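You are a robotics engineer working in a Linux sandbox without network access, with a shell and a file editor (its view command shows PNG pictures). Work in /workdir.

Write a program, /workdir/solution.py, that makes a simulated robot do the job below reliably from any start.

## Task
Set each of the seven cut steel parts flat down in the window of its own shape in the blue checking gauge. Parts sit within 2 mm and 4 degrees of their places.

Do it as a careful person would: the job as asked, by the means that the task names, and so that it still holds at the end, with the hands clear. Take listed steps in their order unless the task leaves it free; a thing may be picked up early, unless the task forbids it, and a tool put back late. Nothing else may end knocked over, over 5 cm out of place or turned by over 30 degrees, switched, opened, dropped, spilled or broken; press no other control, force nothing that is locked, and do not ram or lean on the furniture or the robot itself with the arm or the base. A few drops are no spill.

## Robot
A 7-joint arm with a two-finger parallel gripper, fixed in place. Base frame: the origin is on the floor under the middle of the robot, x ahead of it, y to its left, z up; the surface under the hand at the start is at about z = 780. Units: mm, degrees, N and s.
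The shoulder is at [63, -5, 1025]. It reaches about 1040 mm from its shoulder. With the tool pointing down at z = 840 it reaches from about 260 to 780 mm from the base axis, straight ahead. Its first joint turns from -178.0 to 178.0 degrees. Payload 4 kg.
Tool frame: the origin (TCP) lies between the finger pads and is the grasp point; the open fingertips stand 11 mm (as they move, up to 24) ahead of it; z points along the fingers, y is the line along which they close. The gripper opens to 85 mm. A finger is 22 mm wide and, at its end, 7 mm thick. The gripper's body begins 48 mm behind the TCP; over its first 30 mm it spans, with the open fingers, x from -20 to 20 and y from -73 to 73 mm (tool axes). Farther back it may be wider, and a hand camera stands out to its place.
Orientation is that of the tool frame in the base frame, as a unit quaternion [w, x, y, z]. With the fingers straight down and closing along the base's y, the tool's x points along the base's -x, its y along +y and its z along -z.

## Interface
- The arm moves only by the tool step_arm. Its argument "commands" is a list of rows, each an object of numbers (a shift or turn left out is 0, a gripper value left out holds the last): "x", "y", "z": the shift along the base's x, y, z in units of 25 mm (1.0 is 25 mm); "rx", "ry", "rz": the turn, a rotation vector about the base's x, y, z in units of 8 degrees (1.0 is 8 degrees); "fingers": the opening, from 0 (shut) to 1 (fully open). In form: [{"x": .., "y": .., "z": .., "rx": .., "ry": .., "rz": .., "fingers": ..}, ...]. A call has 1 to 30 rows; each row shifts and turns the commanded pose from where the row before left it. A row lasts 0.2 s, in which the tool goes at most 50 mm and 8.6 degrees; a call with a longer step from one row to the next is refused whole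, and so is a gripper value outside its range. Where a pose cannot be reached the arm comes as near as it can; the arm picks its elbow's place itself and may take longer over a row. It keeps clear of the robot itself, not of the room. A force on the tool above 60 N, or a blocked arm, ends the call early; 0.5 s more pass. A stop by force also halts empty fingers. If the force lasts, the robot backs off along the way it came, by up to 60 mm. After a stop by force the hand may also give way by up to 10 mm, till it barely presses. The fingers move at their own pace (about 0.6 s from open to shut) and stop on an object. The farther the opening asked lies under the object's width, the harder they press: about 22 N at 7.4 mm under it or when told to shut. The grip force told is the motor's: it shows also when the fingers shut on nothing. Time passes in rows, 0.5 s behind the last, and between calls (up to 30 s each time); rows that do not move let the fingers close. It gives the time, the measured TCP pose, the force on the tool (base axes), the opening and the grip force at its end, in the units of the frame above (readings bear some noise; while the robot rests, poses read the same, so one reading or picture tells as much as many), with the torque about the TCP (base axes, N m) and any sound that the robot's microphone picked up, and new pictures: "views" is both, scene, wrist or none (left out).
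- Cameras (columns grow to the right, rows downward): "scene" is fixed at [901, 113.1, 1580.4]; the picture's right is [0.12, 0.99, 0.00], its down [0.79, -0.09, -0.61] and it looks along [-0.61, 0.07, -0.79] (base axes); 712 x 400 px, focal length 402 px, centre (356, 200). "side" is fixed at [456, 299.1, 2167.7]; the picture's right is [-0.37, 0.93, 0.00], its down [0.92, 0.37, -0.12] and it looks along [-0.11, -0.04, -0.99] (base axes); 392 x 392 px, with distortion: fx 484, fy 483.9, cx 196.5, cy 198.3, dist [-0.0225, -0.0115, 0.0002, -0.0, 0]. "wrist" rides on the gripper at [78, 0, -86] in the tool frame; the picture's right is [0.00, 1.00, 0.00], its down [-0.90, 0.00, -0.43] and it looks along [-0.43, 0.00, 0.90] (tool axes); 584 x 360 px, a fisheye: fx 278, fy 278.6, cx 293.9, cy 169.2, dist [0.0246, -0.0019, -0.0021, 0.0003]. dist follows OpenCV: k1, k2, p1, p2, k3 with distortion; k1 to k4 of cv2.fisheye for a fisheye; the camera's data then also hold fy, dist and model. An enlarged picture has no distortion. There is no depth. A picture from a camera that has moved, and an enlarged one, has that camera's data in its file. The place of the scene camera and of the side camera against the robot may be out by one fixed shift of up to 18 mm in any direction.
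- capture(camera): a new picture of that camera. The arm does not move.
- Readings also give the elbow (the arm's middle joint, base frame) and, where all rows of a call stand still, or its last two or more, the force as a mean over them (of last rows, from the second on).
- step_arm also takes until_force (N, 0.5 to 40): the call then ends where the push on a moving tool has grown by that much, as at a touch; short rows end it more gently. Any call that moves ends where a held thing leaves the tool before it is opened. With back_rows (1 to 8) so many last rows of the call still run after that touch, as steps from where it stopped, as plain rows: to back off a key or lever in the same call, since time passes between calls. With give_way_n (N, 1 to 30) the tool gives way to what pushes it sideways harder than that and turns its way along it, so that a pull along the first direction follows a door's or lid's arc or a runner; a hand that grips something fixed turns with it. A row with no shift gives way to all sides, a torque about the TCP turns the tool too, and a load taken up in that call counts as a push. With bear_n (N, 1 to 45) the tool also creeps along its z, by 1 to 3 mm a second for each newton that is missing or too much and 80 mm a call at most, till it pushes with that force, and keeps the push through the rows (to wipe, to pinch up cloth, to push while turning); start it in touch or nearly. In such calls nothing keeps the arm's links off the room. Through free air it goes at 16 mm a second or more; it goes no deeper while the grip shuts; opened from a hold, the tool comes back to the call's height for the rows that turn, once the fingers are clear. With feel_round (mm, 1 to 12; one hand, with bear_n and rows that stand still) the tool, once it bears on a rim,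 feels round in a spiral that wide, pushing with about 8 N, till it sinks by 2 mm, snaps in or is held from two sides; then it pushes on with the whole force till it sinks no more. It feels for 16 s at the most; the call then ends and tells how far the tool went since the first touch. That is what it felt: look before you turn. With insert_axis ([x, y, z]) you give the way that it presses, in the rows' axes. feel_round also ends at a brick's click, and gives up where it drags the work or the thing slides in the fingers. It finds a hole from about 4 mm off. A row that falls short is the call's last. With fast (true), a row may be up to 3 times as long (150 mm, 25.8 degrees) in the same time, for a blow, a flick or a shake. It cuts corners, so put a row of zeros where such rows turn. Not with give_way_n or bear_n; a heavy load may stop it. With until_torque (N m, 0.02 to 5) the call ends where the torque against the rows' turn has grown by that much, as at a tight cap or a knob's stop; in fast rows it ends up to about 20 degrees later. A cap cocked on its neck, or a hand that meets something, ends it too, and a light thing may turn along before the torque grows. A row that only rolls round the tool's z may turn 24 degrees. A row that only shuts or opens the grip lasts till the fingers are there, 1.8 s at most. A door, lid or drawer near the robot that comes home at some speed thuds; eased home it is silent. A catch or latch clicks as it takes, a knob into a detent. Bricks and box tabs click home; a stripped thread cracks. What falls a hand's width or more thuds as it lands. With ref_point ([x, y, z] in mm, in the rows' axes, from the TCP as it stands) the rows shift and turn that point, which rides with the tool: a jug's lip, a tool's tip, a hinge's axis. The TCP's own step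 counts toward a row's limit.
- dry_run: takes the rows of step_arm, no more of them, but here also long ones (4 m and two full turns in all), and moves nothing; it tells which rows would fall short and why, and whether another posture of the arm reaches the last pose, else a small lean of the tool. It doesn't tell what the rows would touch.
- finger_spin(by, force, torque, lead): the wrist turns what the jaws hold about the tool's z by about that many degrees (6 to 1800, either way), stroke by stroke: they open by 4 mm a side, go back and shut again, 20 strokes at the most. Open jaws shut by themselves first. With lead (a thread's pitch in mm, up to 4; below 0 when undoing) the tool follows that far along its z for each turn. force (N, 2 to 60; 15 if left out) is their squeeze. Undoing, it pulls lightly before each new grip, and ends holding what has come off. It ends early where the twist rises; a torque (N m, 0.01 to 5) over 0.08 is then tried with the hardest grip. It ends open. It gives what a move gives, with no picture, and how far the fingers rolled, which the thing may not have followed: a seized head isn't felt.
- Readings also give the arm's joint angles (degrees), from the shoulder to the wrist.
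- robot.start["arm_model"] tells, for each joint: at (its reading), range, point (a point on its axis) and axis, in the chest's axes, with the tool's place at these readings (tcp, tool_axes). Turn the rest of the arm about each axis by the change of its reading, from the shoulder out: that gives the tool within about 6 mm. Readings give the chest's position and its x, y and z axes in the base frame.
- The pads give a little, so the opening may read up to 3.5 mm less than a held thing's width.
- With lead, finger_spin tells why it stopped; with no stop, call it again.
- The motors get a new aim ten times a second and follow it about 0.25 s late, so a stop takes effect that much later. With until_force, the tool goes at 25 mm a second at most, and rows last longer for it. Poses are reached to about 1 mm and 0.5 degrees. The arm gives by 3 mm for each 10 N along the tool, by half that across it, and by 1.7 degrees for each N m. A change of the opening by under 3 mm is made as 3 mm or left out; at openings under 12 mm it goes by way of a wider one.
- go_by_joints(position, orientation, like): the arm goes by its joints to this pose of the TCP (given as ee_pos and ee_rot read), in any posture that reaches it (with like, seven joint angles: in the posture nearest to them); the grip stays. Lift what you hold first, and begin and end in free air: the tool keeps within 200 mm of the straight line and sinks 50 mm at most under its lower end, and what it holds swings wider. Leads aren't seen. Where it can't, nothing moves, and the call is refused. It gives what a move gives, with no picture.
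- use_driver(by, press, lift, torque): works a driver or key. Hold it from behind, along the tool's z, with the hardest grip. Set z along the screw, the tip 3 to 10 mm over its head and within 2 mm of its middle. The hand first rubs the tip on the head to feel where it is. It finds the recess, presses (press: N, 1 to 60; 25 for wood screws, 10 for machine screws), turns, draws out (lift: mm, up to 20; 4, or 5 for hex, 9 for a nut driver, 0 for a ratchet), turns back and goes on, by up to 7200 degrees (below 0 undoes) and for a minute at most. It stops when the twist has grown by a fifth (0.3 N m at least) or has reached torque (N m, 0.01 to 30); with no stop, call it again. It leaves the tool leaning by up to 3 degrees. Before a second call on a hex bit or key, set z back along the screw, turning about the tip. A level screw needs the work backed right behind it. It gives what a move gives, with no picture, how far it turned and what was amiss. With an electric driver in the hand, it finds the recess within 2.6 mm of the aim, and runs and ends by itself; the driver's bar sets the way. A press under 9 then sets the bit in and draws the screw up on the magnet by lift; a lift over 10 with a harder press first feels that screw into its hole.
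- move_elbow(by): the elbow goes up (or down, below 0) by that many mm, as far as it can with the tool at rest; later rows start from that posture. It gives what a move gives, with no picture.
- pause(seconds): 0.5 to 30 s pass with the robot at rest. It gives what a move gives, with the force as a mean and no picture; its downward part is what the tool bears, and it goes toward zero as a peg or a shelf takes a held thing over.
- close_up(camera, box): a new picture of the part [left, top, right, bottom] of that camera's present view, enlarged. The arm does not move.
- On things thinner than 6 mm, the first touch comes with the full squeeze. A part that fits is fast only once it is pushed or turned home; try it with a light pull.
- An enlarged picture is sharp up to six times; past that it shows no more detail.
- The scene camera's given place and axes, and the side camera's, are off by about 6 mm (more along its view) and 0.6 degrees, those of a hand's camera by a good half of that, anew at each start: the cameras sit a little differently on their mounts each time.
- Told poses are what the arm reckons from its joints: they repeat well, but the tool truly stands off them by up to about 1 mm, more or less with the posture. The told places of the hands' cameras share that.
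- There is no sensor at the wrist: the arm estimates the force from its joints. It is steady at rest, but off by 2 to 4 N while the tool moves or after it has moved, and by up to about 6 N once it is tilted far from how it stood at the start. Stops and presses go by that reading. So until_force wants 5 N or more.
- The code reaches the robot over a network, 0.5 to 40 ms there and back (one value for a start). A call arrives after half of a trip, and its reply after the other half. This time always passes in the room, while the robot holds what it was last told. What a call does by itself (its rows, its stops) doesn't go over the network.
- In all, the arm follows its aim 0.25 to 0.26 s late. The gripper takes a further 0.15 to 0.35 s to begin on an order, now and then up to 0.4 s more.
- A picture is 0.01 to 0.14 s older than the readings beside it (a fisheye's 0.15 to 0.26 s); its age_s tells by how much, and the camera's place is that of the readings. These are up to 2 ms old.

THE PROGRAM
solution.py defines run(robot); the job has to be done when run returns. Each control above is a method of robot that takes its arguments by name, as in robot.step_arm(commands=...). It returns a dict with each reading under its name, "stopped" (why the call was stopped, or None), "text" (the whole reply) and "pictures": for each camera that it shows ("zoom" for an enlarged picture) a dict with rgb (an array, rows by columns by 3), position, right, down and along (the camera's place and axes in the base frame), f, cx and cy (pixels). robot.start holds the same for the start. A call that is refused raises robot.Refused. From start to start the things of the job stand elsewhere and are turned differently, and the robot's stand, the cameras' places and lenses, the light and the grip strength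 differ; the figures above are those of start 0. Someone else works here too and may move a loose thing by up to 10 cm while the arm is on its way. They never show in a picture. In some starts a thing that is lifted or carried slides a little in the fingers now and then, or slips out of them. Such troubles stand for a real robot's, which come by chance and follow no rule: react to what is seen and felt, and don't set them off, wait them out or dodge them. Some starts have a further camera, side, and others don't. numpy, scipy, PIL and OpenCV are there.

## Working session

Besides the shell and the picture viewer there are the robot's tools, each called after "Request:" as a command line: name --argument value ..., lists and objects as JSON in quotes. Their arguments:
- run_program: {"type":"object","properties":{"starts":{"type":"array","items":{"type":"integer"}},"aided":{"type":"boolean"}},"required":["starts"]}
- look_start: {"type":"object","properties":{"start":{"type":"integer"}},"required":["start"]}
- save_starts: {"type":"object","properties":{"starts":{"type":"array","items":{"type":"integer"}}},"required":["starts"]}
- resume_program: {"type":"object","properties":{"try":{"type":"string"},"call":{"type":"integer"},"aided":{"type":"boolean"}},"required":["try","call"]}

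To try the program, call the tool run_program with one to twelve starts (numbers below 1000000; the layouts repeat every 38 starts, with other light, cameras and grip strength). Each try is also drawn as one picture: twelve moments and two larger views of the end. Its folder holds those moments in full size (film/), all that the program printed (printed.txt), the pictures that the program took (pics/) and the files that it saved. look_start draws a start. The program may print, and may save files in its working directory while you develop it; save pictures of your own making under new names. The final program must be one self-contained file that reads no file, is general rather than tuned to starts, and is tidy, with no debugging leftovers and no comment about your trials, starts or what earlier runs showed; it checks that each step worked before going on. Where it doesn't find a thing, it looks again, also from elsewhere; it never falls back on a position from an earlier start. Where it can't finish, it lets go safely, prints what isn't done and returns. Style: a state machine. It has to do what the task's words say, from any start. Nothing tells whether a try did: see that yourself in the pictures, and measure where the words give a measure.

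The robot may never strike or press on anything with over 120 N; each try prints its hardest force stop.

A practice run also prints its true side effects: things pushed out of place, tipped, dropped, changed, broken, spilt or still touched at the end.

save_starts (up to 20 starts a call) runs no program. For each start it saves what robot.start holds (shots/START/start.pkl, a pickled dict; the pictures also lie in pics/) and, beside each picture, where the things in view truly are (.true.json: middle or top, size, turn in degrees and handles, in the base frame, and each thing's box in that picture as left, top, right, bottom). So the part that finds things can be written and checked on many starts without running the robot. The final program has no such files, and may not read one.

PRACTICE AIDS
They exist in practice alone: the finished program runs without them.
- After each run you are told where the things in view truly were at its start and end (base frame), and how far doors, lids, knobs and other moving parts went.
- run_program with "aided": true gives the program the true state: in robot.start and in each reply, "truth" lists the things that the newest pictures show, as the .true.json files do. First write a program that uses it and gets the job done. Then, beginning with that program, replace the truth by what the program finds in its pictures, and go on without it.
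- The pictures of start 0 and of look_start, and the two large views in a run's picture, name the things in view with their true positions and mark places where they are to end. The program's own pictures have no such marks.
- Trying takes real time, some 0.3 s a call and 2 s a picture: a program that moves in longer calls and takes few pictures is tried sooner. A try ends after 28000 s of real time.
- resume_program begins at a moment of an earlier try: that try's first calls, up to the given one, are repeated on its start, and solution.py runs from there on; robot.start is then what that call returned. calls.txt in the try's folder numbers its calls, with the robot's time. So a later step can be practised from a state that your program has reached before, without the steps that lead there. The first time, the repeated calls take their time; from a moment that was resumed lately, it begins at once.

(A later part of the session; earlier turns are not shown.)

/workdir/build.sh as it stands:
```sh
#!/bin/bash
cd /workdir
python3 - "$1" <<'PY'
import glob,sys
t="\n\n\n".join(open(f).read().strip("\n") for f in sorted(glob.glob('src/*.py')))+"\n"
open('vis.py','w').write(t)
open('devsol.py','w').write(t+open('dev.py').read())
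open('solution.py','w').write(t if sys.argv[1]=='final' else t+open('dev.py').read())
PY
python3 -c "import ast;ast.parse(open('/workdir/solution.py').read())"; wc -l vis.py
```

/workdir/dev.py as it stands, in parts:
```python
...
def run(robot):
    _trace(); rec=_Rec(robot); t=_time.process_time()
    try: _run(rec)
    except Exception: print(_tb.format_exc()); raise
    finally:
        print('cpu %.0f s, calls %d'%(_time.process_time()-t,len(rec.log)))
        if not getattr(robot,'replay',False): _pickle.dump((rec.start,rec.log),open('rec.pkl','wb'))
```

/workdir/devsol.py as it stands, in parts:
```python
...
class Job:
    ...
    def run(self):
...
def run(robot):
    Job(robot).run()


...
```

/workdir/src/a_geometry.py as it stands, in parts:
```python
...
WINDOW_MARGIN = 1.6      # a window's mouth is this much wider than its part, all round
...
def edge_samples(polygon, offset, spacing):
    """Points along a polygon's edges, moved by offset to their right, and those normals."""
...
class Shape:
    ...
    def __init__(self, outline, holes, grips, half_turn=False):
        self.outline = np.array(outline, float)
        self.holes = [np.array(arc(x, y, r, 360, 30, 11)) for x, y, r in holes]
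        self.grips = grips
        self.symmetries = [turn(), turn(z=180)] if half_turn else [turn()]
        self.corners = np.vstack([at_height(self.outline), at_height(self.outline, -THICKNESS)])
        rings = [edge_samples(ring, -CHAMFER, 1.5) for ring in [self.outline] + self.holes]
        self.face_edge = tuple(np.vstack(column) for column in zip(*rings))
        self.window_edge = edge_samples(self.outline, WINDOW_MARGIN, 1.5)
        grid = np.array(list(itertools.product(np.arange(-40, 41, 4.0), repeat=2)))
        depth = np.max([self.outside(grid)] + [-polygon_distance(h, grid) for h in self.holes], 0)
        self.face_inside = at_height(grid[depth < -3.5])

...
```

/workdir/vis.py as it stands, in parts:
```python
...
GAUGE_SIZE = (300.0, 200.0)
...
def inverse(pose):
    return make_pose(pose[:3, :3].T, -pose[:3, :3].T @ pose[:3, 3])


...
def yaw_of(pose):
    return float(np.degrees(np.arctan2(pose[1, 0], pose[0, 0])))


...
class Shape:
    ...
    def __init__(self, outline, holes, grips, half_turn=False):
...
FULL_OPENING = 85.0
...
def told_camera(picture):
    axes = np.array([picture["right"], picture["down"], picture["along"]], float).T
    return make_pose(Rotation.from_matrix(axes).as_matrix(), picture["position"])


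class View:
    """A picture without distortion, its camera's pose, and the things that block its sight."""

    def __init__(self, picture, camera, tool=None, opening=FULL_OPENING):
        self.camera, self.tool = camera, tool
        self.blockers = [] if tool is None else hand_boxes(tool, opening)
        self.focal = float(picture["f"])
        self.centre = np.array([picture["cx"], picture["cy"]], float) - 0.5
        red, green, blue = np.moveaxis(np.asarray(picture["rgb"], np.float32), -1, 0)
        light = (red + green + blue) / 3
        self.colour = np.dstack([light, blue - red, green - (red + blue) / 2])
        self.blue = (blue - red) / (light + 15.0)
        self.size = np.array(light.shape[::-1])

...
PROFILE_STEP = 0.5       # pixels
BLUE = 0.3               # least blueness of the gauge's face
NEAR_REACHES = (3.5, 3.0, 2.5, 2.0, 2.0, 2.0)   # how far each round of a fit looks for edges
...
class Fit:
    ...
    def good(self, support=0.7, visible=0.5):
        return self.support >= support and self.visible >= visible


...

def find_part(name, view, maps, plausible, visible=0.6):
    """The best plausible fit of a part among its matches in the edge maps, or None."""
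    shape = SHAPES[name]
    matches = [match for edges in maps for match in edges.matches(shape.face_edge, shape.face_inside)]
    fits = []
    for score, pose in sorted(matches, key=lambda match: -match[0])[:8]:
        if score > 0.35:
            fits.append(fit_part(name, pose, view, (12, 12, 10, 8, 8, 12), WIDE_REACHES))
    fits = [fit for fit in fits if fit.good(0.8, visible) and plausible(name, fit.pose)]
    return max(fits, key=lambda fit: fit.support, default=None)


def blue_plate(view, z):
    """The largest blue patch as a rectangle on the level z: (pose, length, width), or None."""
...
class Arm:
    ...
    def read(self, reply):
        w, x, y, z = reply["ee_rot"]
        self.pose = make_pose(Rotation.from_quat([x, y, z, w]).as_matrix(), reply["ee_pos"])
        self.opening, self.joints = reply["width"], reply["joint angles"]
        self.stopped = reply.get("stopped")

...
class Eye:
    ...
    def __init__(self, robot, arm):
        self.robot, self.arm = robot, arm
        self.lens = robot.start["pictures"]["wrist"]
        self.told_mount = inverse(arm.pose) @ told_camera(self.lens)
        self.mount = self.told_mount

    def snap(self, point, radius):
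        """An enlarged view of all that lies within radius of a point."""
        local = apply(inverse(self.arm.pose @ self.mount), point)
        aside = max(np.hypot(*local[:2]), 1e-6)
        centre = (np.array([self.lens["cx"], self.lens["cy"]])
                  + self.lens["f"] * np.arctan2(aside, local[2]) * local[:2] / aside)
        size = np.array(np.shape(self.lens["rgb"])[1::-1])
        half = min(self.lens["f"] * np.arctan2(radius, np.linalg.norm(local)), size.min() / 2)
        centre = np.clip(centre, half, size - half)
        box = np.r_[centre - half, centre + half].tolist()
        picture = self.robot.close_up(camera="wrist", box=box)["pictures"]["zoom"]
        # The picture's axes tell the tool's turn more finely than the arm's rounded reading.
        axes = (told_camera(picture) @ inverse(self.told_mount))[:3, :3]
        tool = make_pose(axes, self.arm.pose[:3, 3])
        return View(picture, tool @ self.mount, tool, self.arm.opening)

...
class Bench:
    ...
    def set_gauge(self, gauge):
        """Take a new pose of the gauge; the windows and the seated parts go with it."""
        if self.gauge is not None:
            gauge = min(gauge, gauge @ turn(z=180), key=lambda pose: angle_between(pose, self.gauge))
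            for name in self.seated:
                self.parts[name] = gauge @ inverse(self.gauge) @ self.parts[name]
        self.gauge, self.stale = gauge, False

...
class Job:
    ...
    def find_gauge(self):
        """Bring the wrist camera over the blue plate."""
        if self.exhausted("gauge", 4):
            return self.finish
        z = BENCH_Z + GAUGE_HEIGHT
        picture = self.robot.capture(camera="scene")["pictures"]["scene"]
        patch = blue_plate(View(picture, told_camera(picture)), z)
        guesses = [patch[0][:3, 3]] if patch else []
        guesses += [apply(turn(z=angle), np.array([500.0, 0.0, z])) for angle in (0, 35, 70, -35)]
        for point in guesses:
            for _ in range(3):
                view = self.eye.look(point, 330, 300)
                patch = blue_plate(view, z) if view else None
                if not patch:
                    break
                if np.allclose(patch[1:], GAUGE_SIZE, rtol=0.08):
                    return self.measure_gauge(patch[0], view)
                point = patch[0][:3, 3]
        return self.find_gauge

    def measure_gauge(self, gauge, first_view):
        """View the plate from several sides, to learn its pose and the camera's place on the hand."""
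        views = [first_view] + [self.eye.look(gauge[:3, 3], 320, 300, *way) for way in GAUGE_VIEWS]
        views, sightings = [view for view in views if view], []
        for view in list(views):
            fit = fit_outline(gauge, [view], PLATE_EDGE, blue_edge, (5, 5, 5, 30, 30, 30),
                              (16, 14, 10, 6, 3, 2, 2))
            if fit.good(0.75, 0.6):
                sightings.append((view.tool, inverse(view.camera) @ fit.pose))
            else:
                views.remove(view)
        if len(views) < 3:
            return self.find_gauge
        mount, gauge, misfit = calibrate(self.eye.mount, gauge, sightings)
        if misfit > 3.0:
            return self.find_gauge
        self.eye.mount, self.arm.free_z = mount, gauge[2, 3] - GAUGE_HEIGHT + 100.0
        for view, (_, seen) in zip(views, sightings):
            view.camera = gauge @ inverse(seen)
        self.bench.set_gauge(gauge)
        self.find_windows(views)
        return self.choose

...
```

View /workdir/v/a.png

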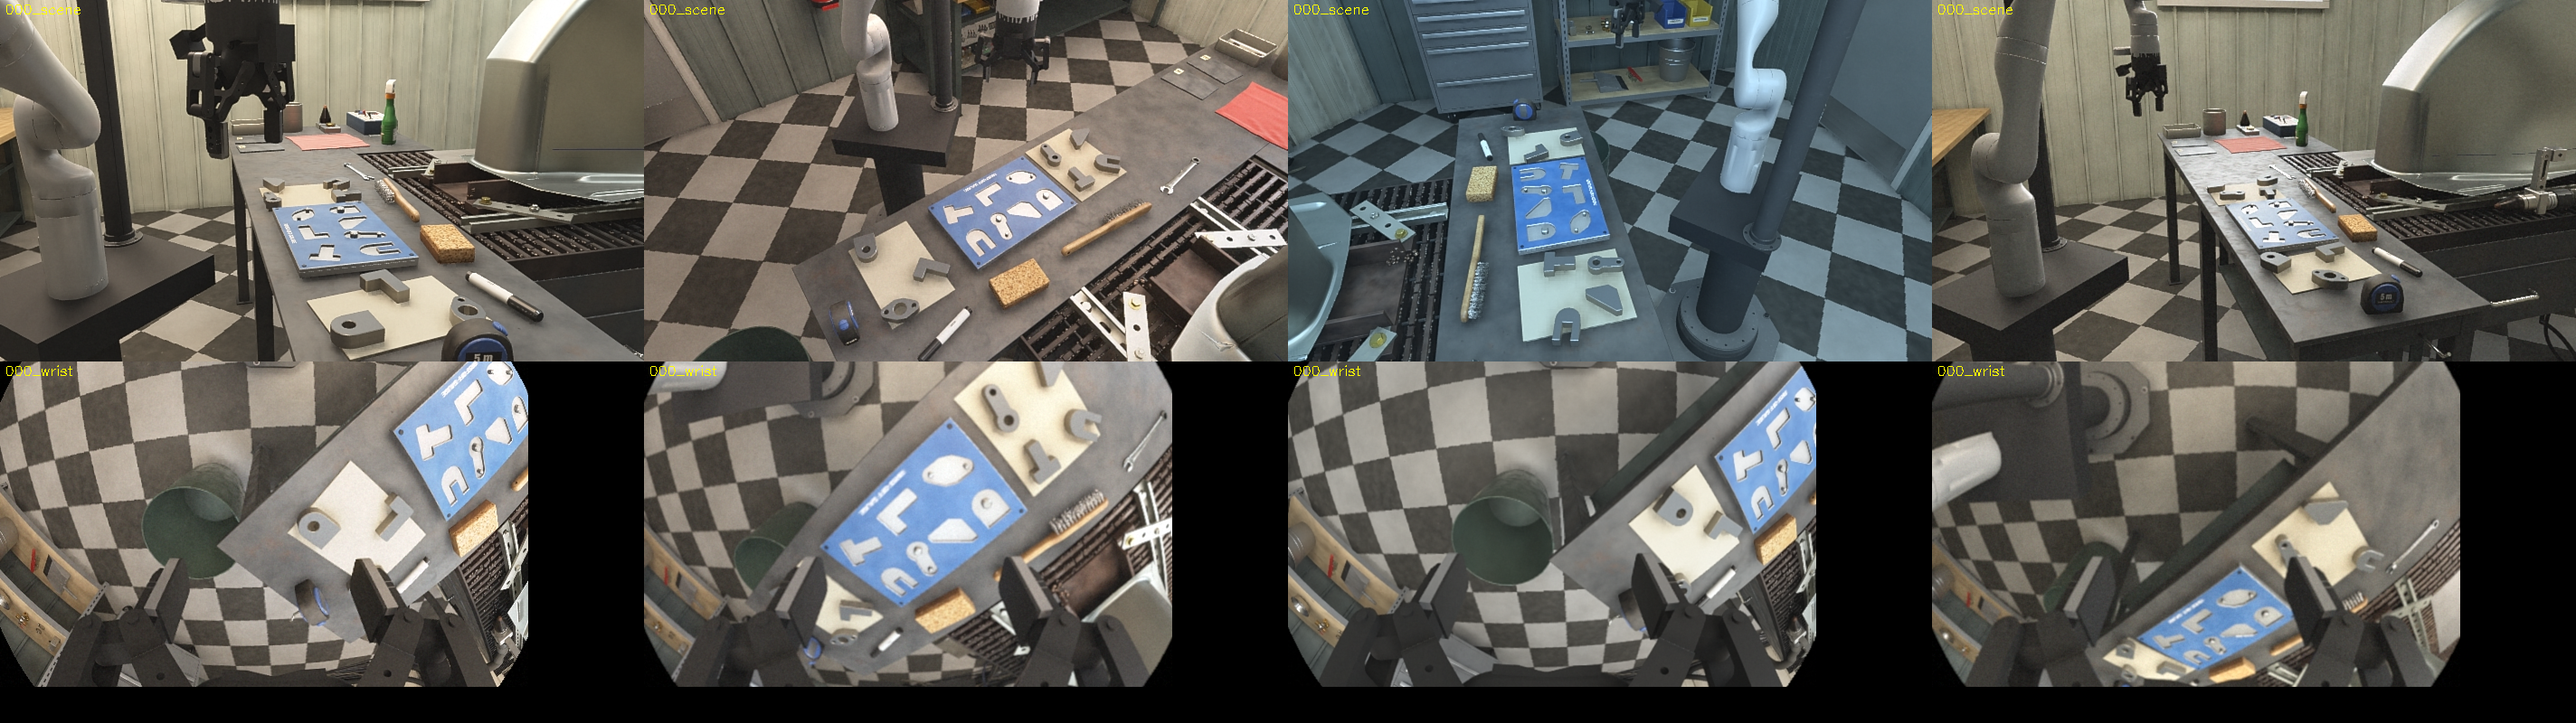

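```bash
cd /workdir && python3 - <<'EOF'
b=open('src/b_vision.py').read()
b=b.replace('''class View:
''','''def white_balance(picture):
    """Gains for red, green and blue that take the cast out of a picture of the mostly grey room."""
    rgb = np.asarray(picture["rgb"], np.float32).reshape(-1, 3)
    rgb = rgb[(rgb.min(axis=1) > 30) & (rgb.max(axis=1) < 245)]
    return 1.0 / np.median(rgb / rgb.mean(axis=1, keepdims=True), axis=0)


class View:
''')
b=b.replace("def __init__(self, picture, camera, tool=None, opening=FULL_OPENING):","def __init__(self, picture, camera, gains, tool=None, opening=FULL_OPENING):")
b=b.replace('np.moveaxis(np.asarray(picture["rgb"], np.float32), -1, 0)','np.moveaxis(np.asarray(picture["rgb"], np.float32) * gains, -1, 0)')
b=b.replace("BLUE = 0.3               #","BLUE = 0.25              #")
open('src/b_vision.py','w').write(b)
d=open('src/d_robot.py').read()
d=d.replace("        self.mount = self.told_mount\n","        self.mount = self.told_mount\n        self.gains = white_balance(self.lens)\n")
d=d.replace("View(picture, tool @ self.mount, tool, self.arm.opening)","View(picture, tool @ self.mount, self.gains, tool, self.arm.opening)")
open('src/d_robot.py','w').write(d)
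f=open('src/f_job.py').read()
f=f.replace("View(picture, told_camera(picture)), z)","View(picture, told_camera(picture), white_balance(picture)), z)")
f=f.replace("guesses = [patch[0][:3, 3]] if patch else []","guesses = [patch[0][:3, 3]] if patch and patch[1] < 1.3 * GAUGE_SIZE[0] else []")
f=f.replace('''        self.bench.set_gauge(gauge)
''','''''').replace('''        for view, (_, seen) in zip(views, sightings):
            view.camera = gauge @ inverse(seen)
''','''        for view, (_, seen) in zip(views, sightings):
            view.camera = gauge @ inverse(seen)
        self.bench.set_gauge(gauge)
''')
open('src/f_job.py','w').write(f)
c=open('src/c_search.py').read()
c=c.replace("visible=0.6):","visible=0.75):").replace("fit.good(0.8, visible)","fit.good(0.83, visible)")
open('src/c_search.py','w').write(c)
EOF
./build.sh dev; cat > t4.py <<'EOF'
from vis import *
import pickle,json,glob,time
for s in range(38):
    st=pickle.load(open(f'shots/{s}/start.pkl','rb')); p=st['pictures']['scene']
    r=blue_plate(View(p,told_camera(p),white_balance(p)),799)
    print(s,r and (r[0][:2,3].round().tolist(),round(yaw_of(r[0])),round(r[1]),round(r[2])),end='; ')
EOF
python3 t4.py
```

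```text
1249 vis.py
0 ([431.0, 279.0], 135, 289, 194); 1 ([532.0, 404.0], 135, 293, 195); 2 ([475.0, 335.0], 135, 290, 192); 3 ([375.0, 315.0], 135, 309, 197); 4 ([450.0, 228.0], 135, 288, 191); 5 ([459.0, 260.0], 135, 291, 194); 6 ([421.0, 359.0], 135, 298, 199); 7 ([430.0, 370.0], 134, 298, 194); 8 ([459.0, 313.0], 135, 292, 195); 9 ([501.0, 231.0], 135, 293, 194); 10 ([528.0, 327.0], 135, 294, 196); 11 ([482.0, 373.0], 134, 294, 198); 12 ([401.0, 369.0], 135, 297, 199); 13 ([475.0, 414.0], 135, 303, 198); 14 ([434.0, 266.0], 135, 292, 195); 15 ([492.0, 329.0], 135, 293, 197); 16 ([436.0, 400.0], 135, 298, 198); 17 ([518.0, 335.0], 135, 281, 189); 18 ([563.0, 290.0], 135, 281, 186); 19 ([391.0, 400.0], 134, 295, 199); 20 ([567.0, 253.0], 135, 285, 188); 21 ([477.0, 376.0], 136, 303, 201); 22 ([514.0, 268.0], 135, 295, 198); 23 ([456.0, 381.0], 135, 290, 194); 24 ([406.0, 430.0], 135, 303, 199); 25 ([399.0, 379.0], 135, 301, 200); 26 ([480.0, 269.0], 134, 293, 190); 27 ([468.0, 438.0], 136, 302, 198); 28 ([498.0, 276.0], 135, 296, 196); 29 ([465.0, 207.0], 136, 293, 197); 30 ([511.0, 396.0], 135, 297, 196); 31 ([444.0, 390.0], 135, 299, 198); 32 ([341.0, 349.0], 136, 303, 195); 33 ([459.0, 398.0], 135, 299, 197); 34 ([454.0, 453.0], 134, 291, 194); 35 ([463.0, 338.0], 135, 281, 186); 36 ([461.0, 247.0], 135, 295, 196); 37 ([422.0, 372.0], 134, 298, 199); 
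```

Request:
run_program --starts '[0]'

```text
start 0: the program ran to its end; ended at 105 s after 51 calls; force stops 0; side effects: none; picture: runs/007_start0/film.png
truly, at the start (base frame, mm): cut lug middle [559.0, 123.0, 795.0], turned -143.0 degrees; cut gusset middle [112.0, 462.0, 795.0], turned 20.0 degrees; cut angle middle [563.0, 5.0, 795.0], turned 154.0 degrees; cut tee middle [280.0, 496.0, 795.0], turned -50.0 degrees; cut flange middle [632.0, 66.0, 795.0], turned 124.0 degrees; cut link middle [185.0, 402.0, 795.0], turned 132.0 degrees; cut fork middle [190.0, 559.0, 795.0], turned 0.0 degrees; checking gauge middle [406.0, 294.0, 792.0], turned -45.0 degrees; sanding block middle [601.0, 347.0, 795.0], turned -53.0 degrees; wide parts board middle [214.0, 488.0, 782.0], turned -45.0 degrees
truly, at the end (base frame, mm): cut lug middle [559.0, 123.0, 795.0], turned -143.0 degrees; cut gusset middle [112.0, 462.0, 795.0], turned 20.0 degrees; cut angle middle [563.0, 5.0, 795.0], turned 154.0 degrees; cut tee middle [280.0, 496.0, 795.0], turned -50.0 degrees; cut flange middle [632.0, 66.0, 795.0], turned 124.0 degrees; cut link middle [185.0, 402.0, 795.0], turned 132.0 degrees; cut fork middle [190.0, 559.0, 795.0], turned 0.0 degrees; checking gauge middle [406.0, 294.0, 792.0], turned -45.0 degrees; sanding block middle [601.0, 347.0, 795.0], turned -53.0 degrees; narrow parts board middle [622.0, 96.0, 782.0], turned -52.0 degrees; marker pen middle [725.0, 216.0, 789.0], turned -33.0 degrees; wire brush middle [420.0, 535.0, 794.0], turned 128.0 degrees; wide parts board middle [214.0, 488.0, 782.0], turned -45.0 degrees; near right strap middle [683.0, 572.0, 805.0], turned to -0.0 degrees (shut 0.0, open 50.0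); near right strap nut middle [710.0, 571.0, 812.0], turned -45.0 degrees; tape measure middle [739.0, 25.0, 813.0], turned 35.0 degrees
truly, parts that move: near right strap turns from 0 (shut) to 50 (open) degrees: -0 at the start, -0 to -0 on the way, -0 at the end
sup 0.00 vis 1.00
      blue (309.7 330.8 799.1 yaw -165.1 tilt 0.0) sup 0.00 vis 1.00
      blue (464.5 298.7 799.1 yaw -60.1 tilt 0.0) sup 0.00 vis 1.00
      blue (269.2 312.8 799.1 yaw -141.5 tilt 0.0) sup 0.31 vis 1.00
      blue (512.1 253.0 799.1 yaw -45.1 tilt 0.0) sup 0.00 vis 1.00
      blue (548.7 262.8 799.1 yaw 134.8 tilt 0.0) sup 0.37 vis 1.00
      blue (366.0 397.5 799.1 yaw 134.9 tilt 0.0) sup 0.00 vis 1.00
      blue (510.0 250.9 799.1 yaw 134.9 tilt 0.0) sup 0.00 vis 1.00
      blue (417.9 343.4 799.1 yaw -45.1 tilt 0.0) sup 0.00 vis 1.00
      blue (275.2 329.1 799.1 yaw -45.1 tilt 0.0) sup 0.61 vis 1.00
      blue (375.3 262.8 799.1 yaw 44.9 tilt 0.0) sup 0.00 vis 1.00
      blue (449.4 199.1 799.1 yaw 14.9 tilt 0.0) sup 0.00 vis 1.00
      blue (439.9 195.9 799.1 yaw -155.1 tilt 0.0) sup 0.00 vis 1.00
      blue (366.9 248.9 799.1 yaw -133.6 tilt 0.0) sup 0.10 vis 1.00
      blue (308.6 327.6 799.1 yaw 14.9 tilt 0.0) sup 0.00 vis 1.00
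      blue (309.7 328.7 799.1 yaw -165.1 tilt 0.0) sup 0.00 vis 1.00
      blue (463.4 297.7 799.1 yaw -60.1 tilt 0.0) sup 0.00 vis 1.00
      blue (284.8 297.9 799.1 yaw -142.0 tilt 0.0) sup 0.41 vis 1.00
      blue (512.7 253.5 799.1 yaw -48.9 tilt 0.0) sup 0.00 vis 1.00
      blue (515.5 250.3 799.1 yaw -27.8 tilt 0.0) sup 0.00 vis 1.00
      blue (367.0 398.6 799.1 yaw 139.9 tilt 0.0) sup 0.00 vis 1.00
      blue (513.2 254.1 799.1 yaw 134.9 tilt 0.0) sup 0.00 vis 1.00
      blue (421.0 344.4 799.1 yaw -45.1 tilt 0.0) sup 0.00 vis 1.00
      blue (275.2 329.1 799.1 yaw -45.1 tilt 0.0) sup 0.61 vis 1.00
      blue (377.4 264.9 799.1 yaw 44.9 tilt 0.0) sup 0.00 vis 1.00
      blue (395.0 394.8 799.1 yaw 134.8 tilt 0.0) sup 0.39 vis 1.00
      blue (443.1 196.9 799.1 yaw -155.1 tilt 0.0) sup 0.00 vis 1.00
      blue (404.8 387.8 799.1 yaw -45.1 tilt 0.0) sup 0.41 vis 1.00
      blue (309.7 330.8 799.1 yaw 14.9 tilt 0.0) sup 0.00 vis 1.00
      blue (309.7 330.8 799.1 yaw -170.1 tilt 0.0) sup 0.00 vis 1.00
      blue (466.6 298.7 799.1 yaw -60.1 tilt 0.0) sup 0.00 vis 1.00
      blue (280.3 302.7 799.1 yaw -142.2 tilt 0.0) sup 0.42 vis 1.00
      blue (514.2 253.0 799.1 yaw -45.1 tilt 0.0) sup 0.00 vis 1.00
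      blue (365.5 400.4 799.1 yaw 125.6 tilt 0.0) sup 0.01 vis 1.00
== choose  
== find_gauge  
== finish  
   #51 step_arm n=2 t=105 pos [472.2, 287.4, 1007.3] j [17, 41, -23, 59, 1, 95, 82] w 85.1 F [-1.1, -0.2, 1.5] 
Not in the gauge: lug, gusset, angle, tee, flange, link, fork.
cpu 19 s, calls 51
```

```bash
cd /workdir && python3 - <<'EOF'
a=open('src/a_geometry.py').read()
a=a.replace("        self.window_edge = edge_samples(self.outline, WINDOW_MARGIN, 1.5)\n","        mouth, outward = edge_samples(self.outline, WINDOW_MARGIN, 1.5)\n        self.window_edge = mouth, -outward\n")
open('src/a_geometry.py','w').write(a)
EOF
cat > replay.py <<'EOF'
import sys,pickle,glob
import devsol
class Done(BaseException): pass
class R:
    replay=True
    class Refused(Exception): pass
    def __init__(s,f,upto=None):
        s.start,s.log=pickle.load(open(f,'rb')); s.k=0; s.upto=upto or len(s.log)
    def __getattr__(s,k):
        def g(**kw):
            if s.k>=s.upto: raise Done()
            n,a,r=s.log[s.k]; s.k+=1
            if n!=k: print('DIVERGED',s.k,n,k); raise Done()
            if isinstance(r,str): raise s.Refused(r)
            return r
        return g
if __name__=='__main__':
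    try: devsol.run(R(glob.glob('runs/%s*/rec.pkl'%sys.argv[1])[0],int(sys.argv[2]) if len(sys.argv)>2 else None))
    except Done: pass
EOF
./build.sh dev; python3 replay.py 007 | head -60
```

```text
1250 vis.pyTraceback (most recent call last):
  File "/workdir/replay.py", line 18, in <module>
    try: devsol.run(R(glob.glob('runs/%s*/rec.pkl'%sys.argv[1])[0],int(sys.argv[2]) if len(sys.argv)>2 else None))
                      ~~~~~~~~~~~~~~~~~~~~~~~~~~~~~~~~~~~~~~~~~^^^
IndexError: list index out of range
```

```bash
cd /workdir && ls -la runs/007_start0 runs/007_start0/pics | head -30; head -40 runs/007_start0/printed.txt; ls -la runs/006_start0
```

```text
runs/007_start0:
total 1708
drwxr-xr-x 4 agent agent    4096 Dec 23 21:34 .
drwxr-xr-x 7 agent agent    4096 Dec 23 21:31 ..
-rw-r--r-- 1 agent agent     964 Jan  1  1970 calls.txt
drwxr-xr-x 2 agent agent    4096 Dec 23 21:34 film
-rw-r--r-- 1 agent agent 1637388 Jan  1  1970 film.png
drwxr-xr-x 2 agent agent    4096 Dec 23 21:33 pics
-rw-r--r-- 1 agent agent   24533 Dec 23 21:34 printed.txt
-rw-r--r-- 1 agent agent   60752 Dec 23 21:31 solution.py

runs/007_start0/pics:
total 11920
drwxr-xr-x 2 agent agent   4096 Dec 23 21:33 .
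drwxr-xr-x 4 agent agent   4096 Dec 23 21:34 ..
-rw-r--r-- 1 agent agent    194 Jan  1  1970 000_scene.json
-rw-r--r-- 1 agent agent 450866 Jan  1  1970 000_scene.png
-rw-r--r-- 1 agent agent    273 Jan  1  1970 000_side.json
-rw-r--r-- 1 agent agent 209706 Jan  1  1970 000_side.png
-rw-r--r-- 1 agent agent    268 Jan  1  1970 000_wrist.json
-rw-r--r-- 1 agent agent 316589 Jan  1  1970 000_wrist.png
-rw-r--r-- 1 agent agent    195 Jan  1  1970 001_scene.json
-rw-r--r-- 1 agent agent 450817 Jan  1  1970 001_scene.png
-rw-r--r-- 1 agent agent    200 Jan  1  1970 004_zoom.json
-rw-r--r-- 1 agent agent 451613 Jan  1  1970 004_zoom.png
-rw-r--r-- 1 agent agent    197 Jan  1  1970 006_zoom.json
-rw-r--r-- 1 agent agent 463960 Jan  1  1970 006_zoom.png
-rw-r--r-- 1 agent agent    199 Jan  1  1970 009_zoom.json
-rw-r--r-- 1 agent agent 466675 Jan  1  1970 009_zoom.png
-rw-r--r-- 1 agent agent    200 Jan  1  1970 011_zoom.json
== find_gauge  
   #1 capture
   #2 step_arm n=23 t=5 pos [390.4, 247.7, 1026.7] j [39, 6, 3, 106, -1, 53, 1] w 85.1 F [-0.4, 0.5, 0.2] 
   #3 close_up
== measure_gauge  
   #4 step_arm n=16 t=9 pos [326.7, 294.9, 1005.1] j [62, 8, -2, 111, 26, 54, -119] w 85.1 F [-2.1, -0.8, -0.4] 
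   #5 close_up
   #6 step_arm n=14 t=12 pos [402.4, 325.2, 1019.2] j [46, 26, -3, 79, 9, 78, -40] w 85.1 F [-1.6, -0.1, 0.4] 
   #7 close_up
   #8 step_arm n=14 t=16 pos [352.2, 212.8, 996.7] j [37, -5, 13, 129, -26, 34, 66] w 85.1 F [-0.6, 0.1, 0.2] 
   #9 close_up
   #10 step_arm n=12 t=19 pos [479.5, 289.2, 1010.1] j [33, 41, 13, 57, -19, 99, 96] w 85.1 F [-0.8, -1.4, -0.2] 
   #11 close_up
      blue (409.5 298.1 795.0 yaw 135.1 tilt 0.3) sup 0.98 vis 0.97
      blue (411.8 291.7 795.5 yaw 135.0 tilt 0.2) sup 1.00 vis 1.00
      blue (410.5 295.2 793.8 yaw 135.1 tilt 0.2) sup 1.00 vis 1.00
      blue (407.4 299.8 796.0 yaw 135.1 tilt 0.3) sup 1.00 vis 1.00
      blue (401.1 296.9 795.4 yaw 134.9 tilt 0.4) sup 0.98 vis 0.96
      calib [ 1.34  4.71 -3.  ] [-0.26 -0.02  0.18] (406.0 293.5 798.8 yaw 134.9 tilt 0.0) misfit 0.24
      blue (367.0 398.6 798.8 yaw 134.9 tilt 0.0) sup 0.00 vis 1.00
      blue (512.0 253.0 798.8 yaw 134.9 tilt 0.0) sup 0.00 vis 1.00
      blue (419.9 343.4 798.8 yaw -45.1 tilt 0.0) sup 0.00 vis 1.00
      blue (460.8 364.9 798.8 yaw -0.1 tilt 0.0) sup 0.53 vis 1.00
      blue (376.3 263.9 798.8 yaw 44.9 tilt 0.0) sup 0.00 vis 1.00
      blue (450.4 200.1 798.8 yaw 14.9 tilt 0.0) sup 0.00 vis 1.00
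      blue (441.9 195.9 798.8 yaw -155.1 tilt 0.0) sup 0.00 vis 1.00
      blue (366.8 249.0 798.8 yaw -133.6 tilt 0.0) sup 0.10 vis 1.00
      blue (309.6 330.9 798.8 yaw 14.9 tilt 0.0) sup 0.00 vis 1.00
      blue (309.6 328.7 798.8 yaw -165.1 tilt 0.0) sup 0.00 vis 1.00
      blue (464.4 296.6 798.8 yaw -60.1 tilt 0.0) sup 0.00 vis 1.00
      blue (477.5 269.5 798.8 yaw -42.5 tilt 0.0) sup 0.39 vis 1.00
      blue (512.0 250.9 798.8 yaw -45.1 tilt 0.0) sup 0.00 vis 1.00
      blue (548.6 262.9 798.8 yaw 134.9 tilt 0.0) sup 0.37 vis 1.00
      blue (363.8 397.6 798.8 yaw 129.9 tilt 0.0) sup 0.00 vis 1.00
      blue (512.0 253.0 798.8 yaw 134.9 tilt 0.0) sup 0.00 vis 1.00
      blue (417.8 343.4 798.8 yaw -45.1 tilt 0.0) sup 0.00 vis 1.00
      blue (275.2 329.1 798.8 yaw -45.1 tilt 0.0) sup 0.60 vis 1.00
      blue (374.2 263.9 798.8 yaw 44.9 tilt 0.0) sup 0.00 vis 1.00
      blue (448.3 200.1 798.8 yaw 14.9 tilt 0.0) sup 0.00 vis 1.00
      blue (439.8 195.9 798.8 yaw -155.1 tilt 0.0) sup 0.00 vis 1.00
total 50740
drwxr-xr-x 4 agent agent     4096 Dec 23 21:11 .
drwxr-xr-x 7 agent agent     4096 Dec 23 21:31 ..
-rw-r--r-- 1 agent agent     3553 Jan  1  1970 calls.txt
drwxr-xr-x 2 agent agent     4096 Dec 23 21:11 film
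-rw-r--r-- 1 agent agent  1616293 Jan  1  1970 film.png
-rw-r--r-- 1 agent agent 50274957 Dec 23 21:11 out.pkl
drwxr-xr-x 2 agent agent     4096 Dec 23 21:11 pics
-rw-r--r-- 1 agent agent    24667 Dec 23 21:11 printed.txt
-rw-r--r-- 1 agent agent     6506 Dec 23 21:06 solution.py
```

```bash
cd /workdir && sed -i "s/if not getattr(robot,'replay',False):/if getattr(robot,'replay',None) is not True:/" dev.py && ./build.sh dev
```

```text
1250 vis.py
```

Request:
run_program --starts '[0]'

```text
start 0: the program ran to its end; ended at 460 s after 321 calls; force stops 0; side effects: none; picture: runs/008_start0/film.png
truly, at the start (base frame, mm): cut lug middle [559.0, 123.0, 795.0], turned -143.0 degrees; cut gusset middle [112.0, 462.0, 795.0], turned 20.0 degrees; cut angle middle [563.0, 5.0, 795.0], turned 154.0 degrees; cut tee middle [280.0, 496.0, 795.0], turned -50.0 degrees; cut flange middle [632.0, 66.0, 795.0], turned 124.0 degrees; cut link middle [185.0, 402.0, 795.0], turned 132.0 degrees; cut fork middle [190.0, 559.0, 795.0], turned 0.0 degrees; checking gauge middle [406.0, 294.0, 792.0], turned -45.0 degrees; sanding block middle [601.0, 347.0, 795.0], turned -53.0 degrees; wide parts board middle [214.0, 488.0, 782.0], turned -45.0 degrees
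truly, at the end (base frame, mm): cut lug middle [365.0, 400.0, 803.0], turned 135.0 degrees; cut gusset middle [419.0, 346.0, 803.0], turned -45.0 degrees; cut angle middle [375.0, 263.0, 803.0], turned 45.0 degrees; cut tee middle [443.0, 195.0, 803.0], turned -155.0 degrees; cut flange middle [308.0, 331.0, 803.0], turned -165.0 degrees; cut link middle [465.0, 298.0, 803.0], turned -61.0 degrees; cut fork middle [514.0, 252.0, 803.0], turned -45.0 degrees; checking gauge middle [406.0, 294.0, 792.0], turned -45.0 degrees; wide parts board middle [214.0, 488.0, 782.0], turned -45.0 degrees; wire brush middle [420.0, 535.0, 794.0], turned 128.0 degrees; sanding block middle [601.0, 347.0, 795.0], turned -53.0 degrees; narrow parts board middle [622.0, 96.0, 782.0], turned -52.0 degrees; marker pen middle [725.0, 216.0, 789.0], turned -33.0 degrees
truly, parts that move: near right strap turns from 0 (shut) to 50 (open) degrees: -0 at the start, -0 to -0 on the way, -0 at the end; near left strap turns from 0 (shut) to 50 (open) degrees: 0 at the start, 0 to 0 on the way, 0 at the end
is 0.99
      found lug (364.2 400.4 849.1 yaw 134.9 tilt 0.3) sup 0.85 vis 0.99 0.5s
      blue (405.7 293.5 798.8 yaw 134.9 tilt 0.0) sup 1.00 vis 0.27
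   #310 step_arm n=7 t=447 pos [367.3, 402.8, 837.9] j [39, 42, -23, 91, 20, 51, -24] w 46.1 F [-0.7, -0.2, -3.0] 
   #311 close_up
      fit lug (363.9 399.9 827.6 yaw 134.9 tilt 0.6) sup 0.90 vis 0.99
      blue (405.6 293.4 798.8 yaw 134.9 tilt 0.0) sup 0.99 vis 0.23
== insert lug 
   #312 step_arm n=14 t=451 pos [367.6, 402.7, 823.0] j [39, 43, -22, 91, 20, 49, -24] w 46.1 F [-1.6, -0.7, -1.0] stopped in row 14: the force on the tool changed by as much as was asked; the commanded pose now lies on the row's line, as far along as the tool got
   #313 close_up
      fit lug (364.2 399.8 812.7 yaw 134.9 tilt 0.2) sup 0.90 vis 0.99
== release lug 
   #314 step_arm n=5 t=453 pos [367.6, 402.7, 823.0] j [39, 43, -22, 91, 20, 49, -24] w 54.7 F [-1.4, -0.3, 0.9] 
   #315 step_arm n=7 t=455 pos [367.2, 402.6, 867.9] j [38, 39, -24, 89, 18, 55, -22] w 54.7 F [-2.0, -0.2, -0.4] 
   #316 close_up
      fit lug (364.3 399.9 812.7 yaw 135.0 tilt 0.3) sup 0.98 vis 1.00
The lug is in its window.
== choose lug 
== check_all lug 
   #317 step_arm n=9 t=457 pos [407.8, 225.8, 911.6] j [14, 17, -23, 119, 14, 31, -13] w 85.1 F [-1.5, 0.4, 0.6] 
   #318 close_up
      fit tee (443.4 195.6 814.6 yaw -155.7 tilt 2.9) sup 0.93 vis 1.00
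      fit fork (513.3 252.2 814.1 yaw -44.9 tilt 1.0) sup 0.96 vis 1.00
      fit lug (365.3 399.4 814.5 yaw 134.7 tilt 1.3) sup 0.91 vis 0.47
      fit angle (376.0 263.2 816.9 yaw 45.2 tilt 1.2) sup 0.94 vis 0.88
      fit gusset (419.9 344.3 815.8 yaw -44.8 tilt 1.7) sup 0.94 vis 1.00
      fit flange (309.1 331.3 814.1 yaw -164.6 tilt 3.1) sup 0.83 vis 0.87
      fit link (464.4 297.5 816.2 yaw -60.7 tilt 2.4) sup 0.93 vis 1.00
   #319 step_arm n=6 t=459 pos [331.2, 300.5, 910.9] j [25, 16, -28, 120, 16, 31, -16] w 85.1 F [-0.4, -0.7, 0.0] 
   #320 close_up
      fit tee (442.0 196.1 814.7 yaw -156.0 tilt 1.3) sup 0.92 vis 0.80
      fit lug (364.6 398.7 816.6 yaw 135.3 tilt 1.7) sup 0.96 vis 1.00
      fit angle (374.4 264.1 816.7 yaw 44.6 tilt 2.7) sup 0.92 vis 0.89
      fit gusset (417.6 345.5 816.5 yaw -44.6 tilt 1.1) sup 0.98 vis 1.00
      fit link (464.1 297.5 813.4 yaw -60.5 tilt 1.1) sup 0.89 vis 1.00
== finish lug 
   #321 step_arm n=3 t=460 pos [331.5, 300.6, 929.6] j [24, 14, -29, 118, 14, 35, -13] w 85.1 F [-0.8, 0.5, 0.8] 
All seven parts are in the gauge.
cpu 16 s, calls 321
```

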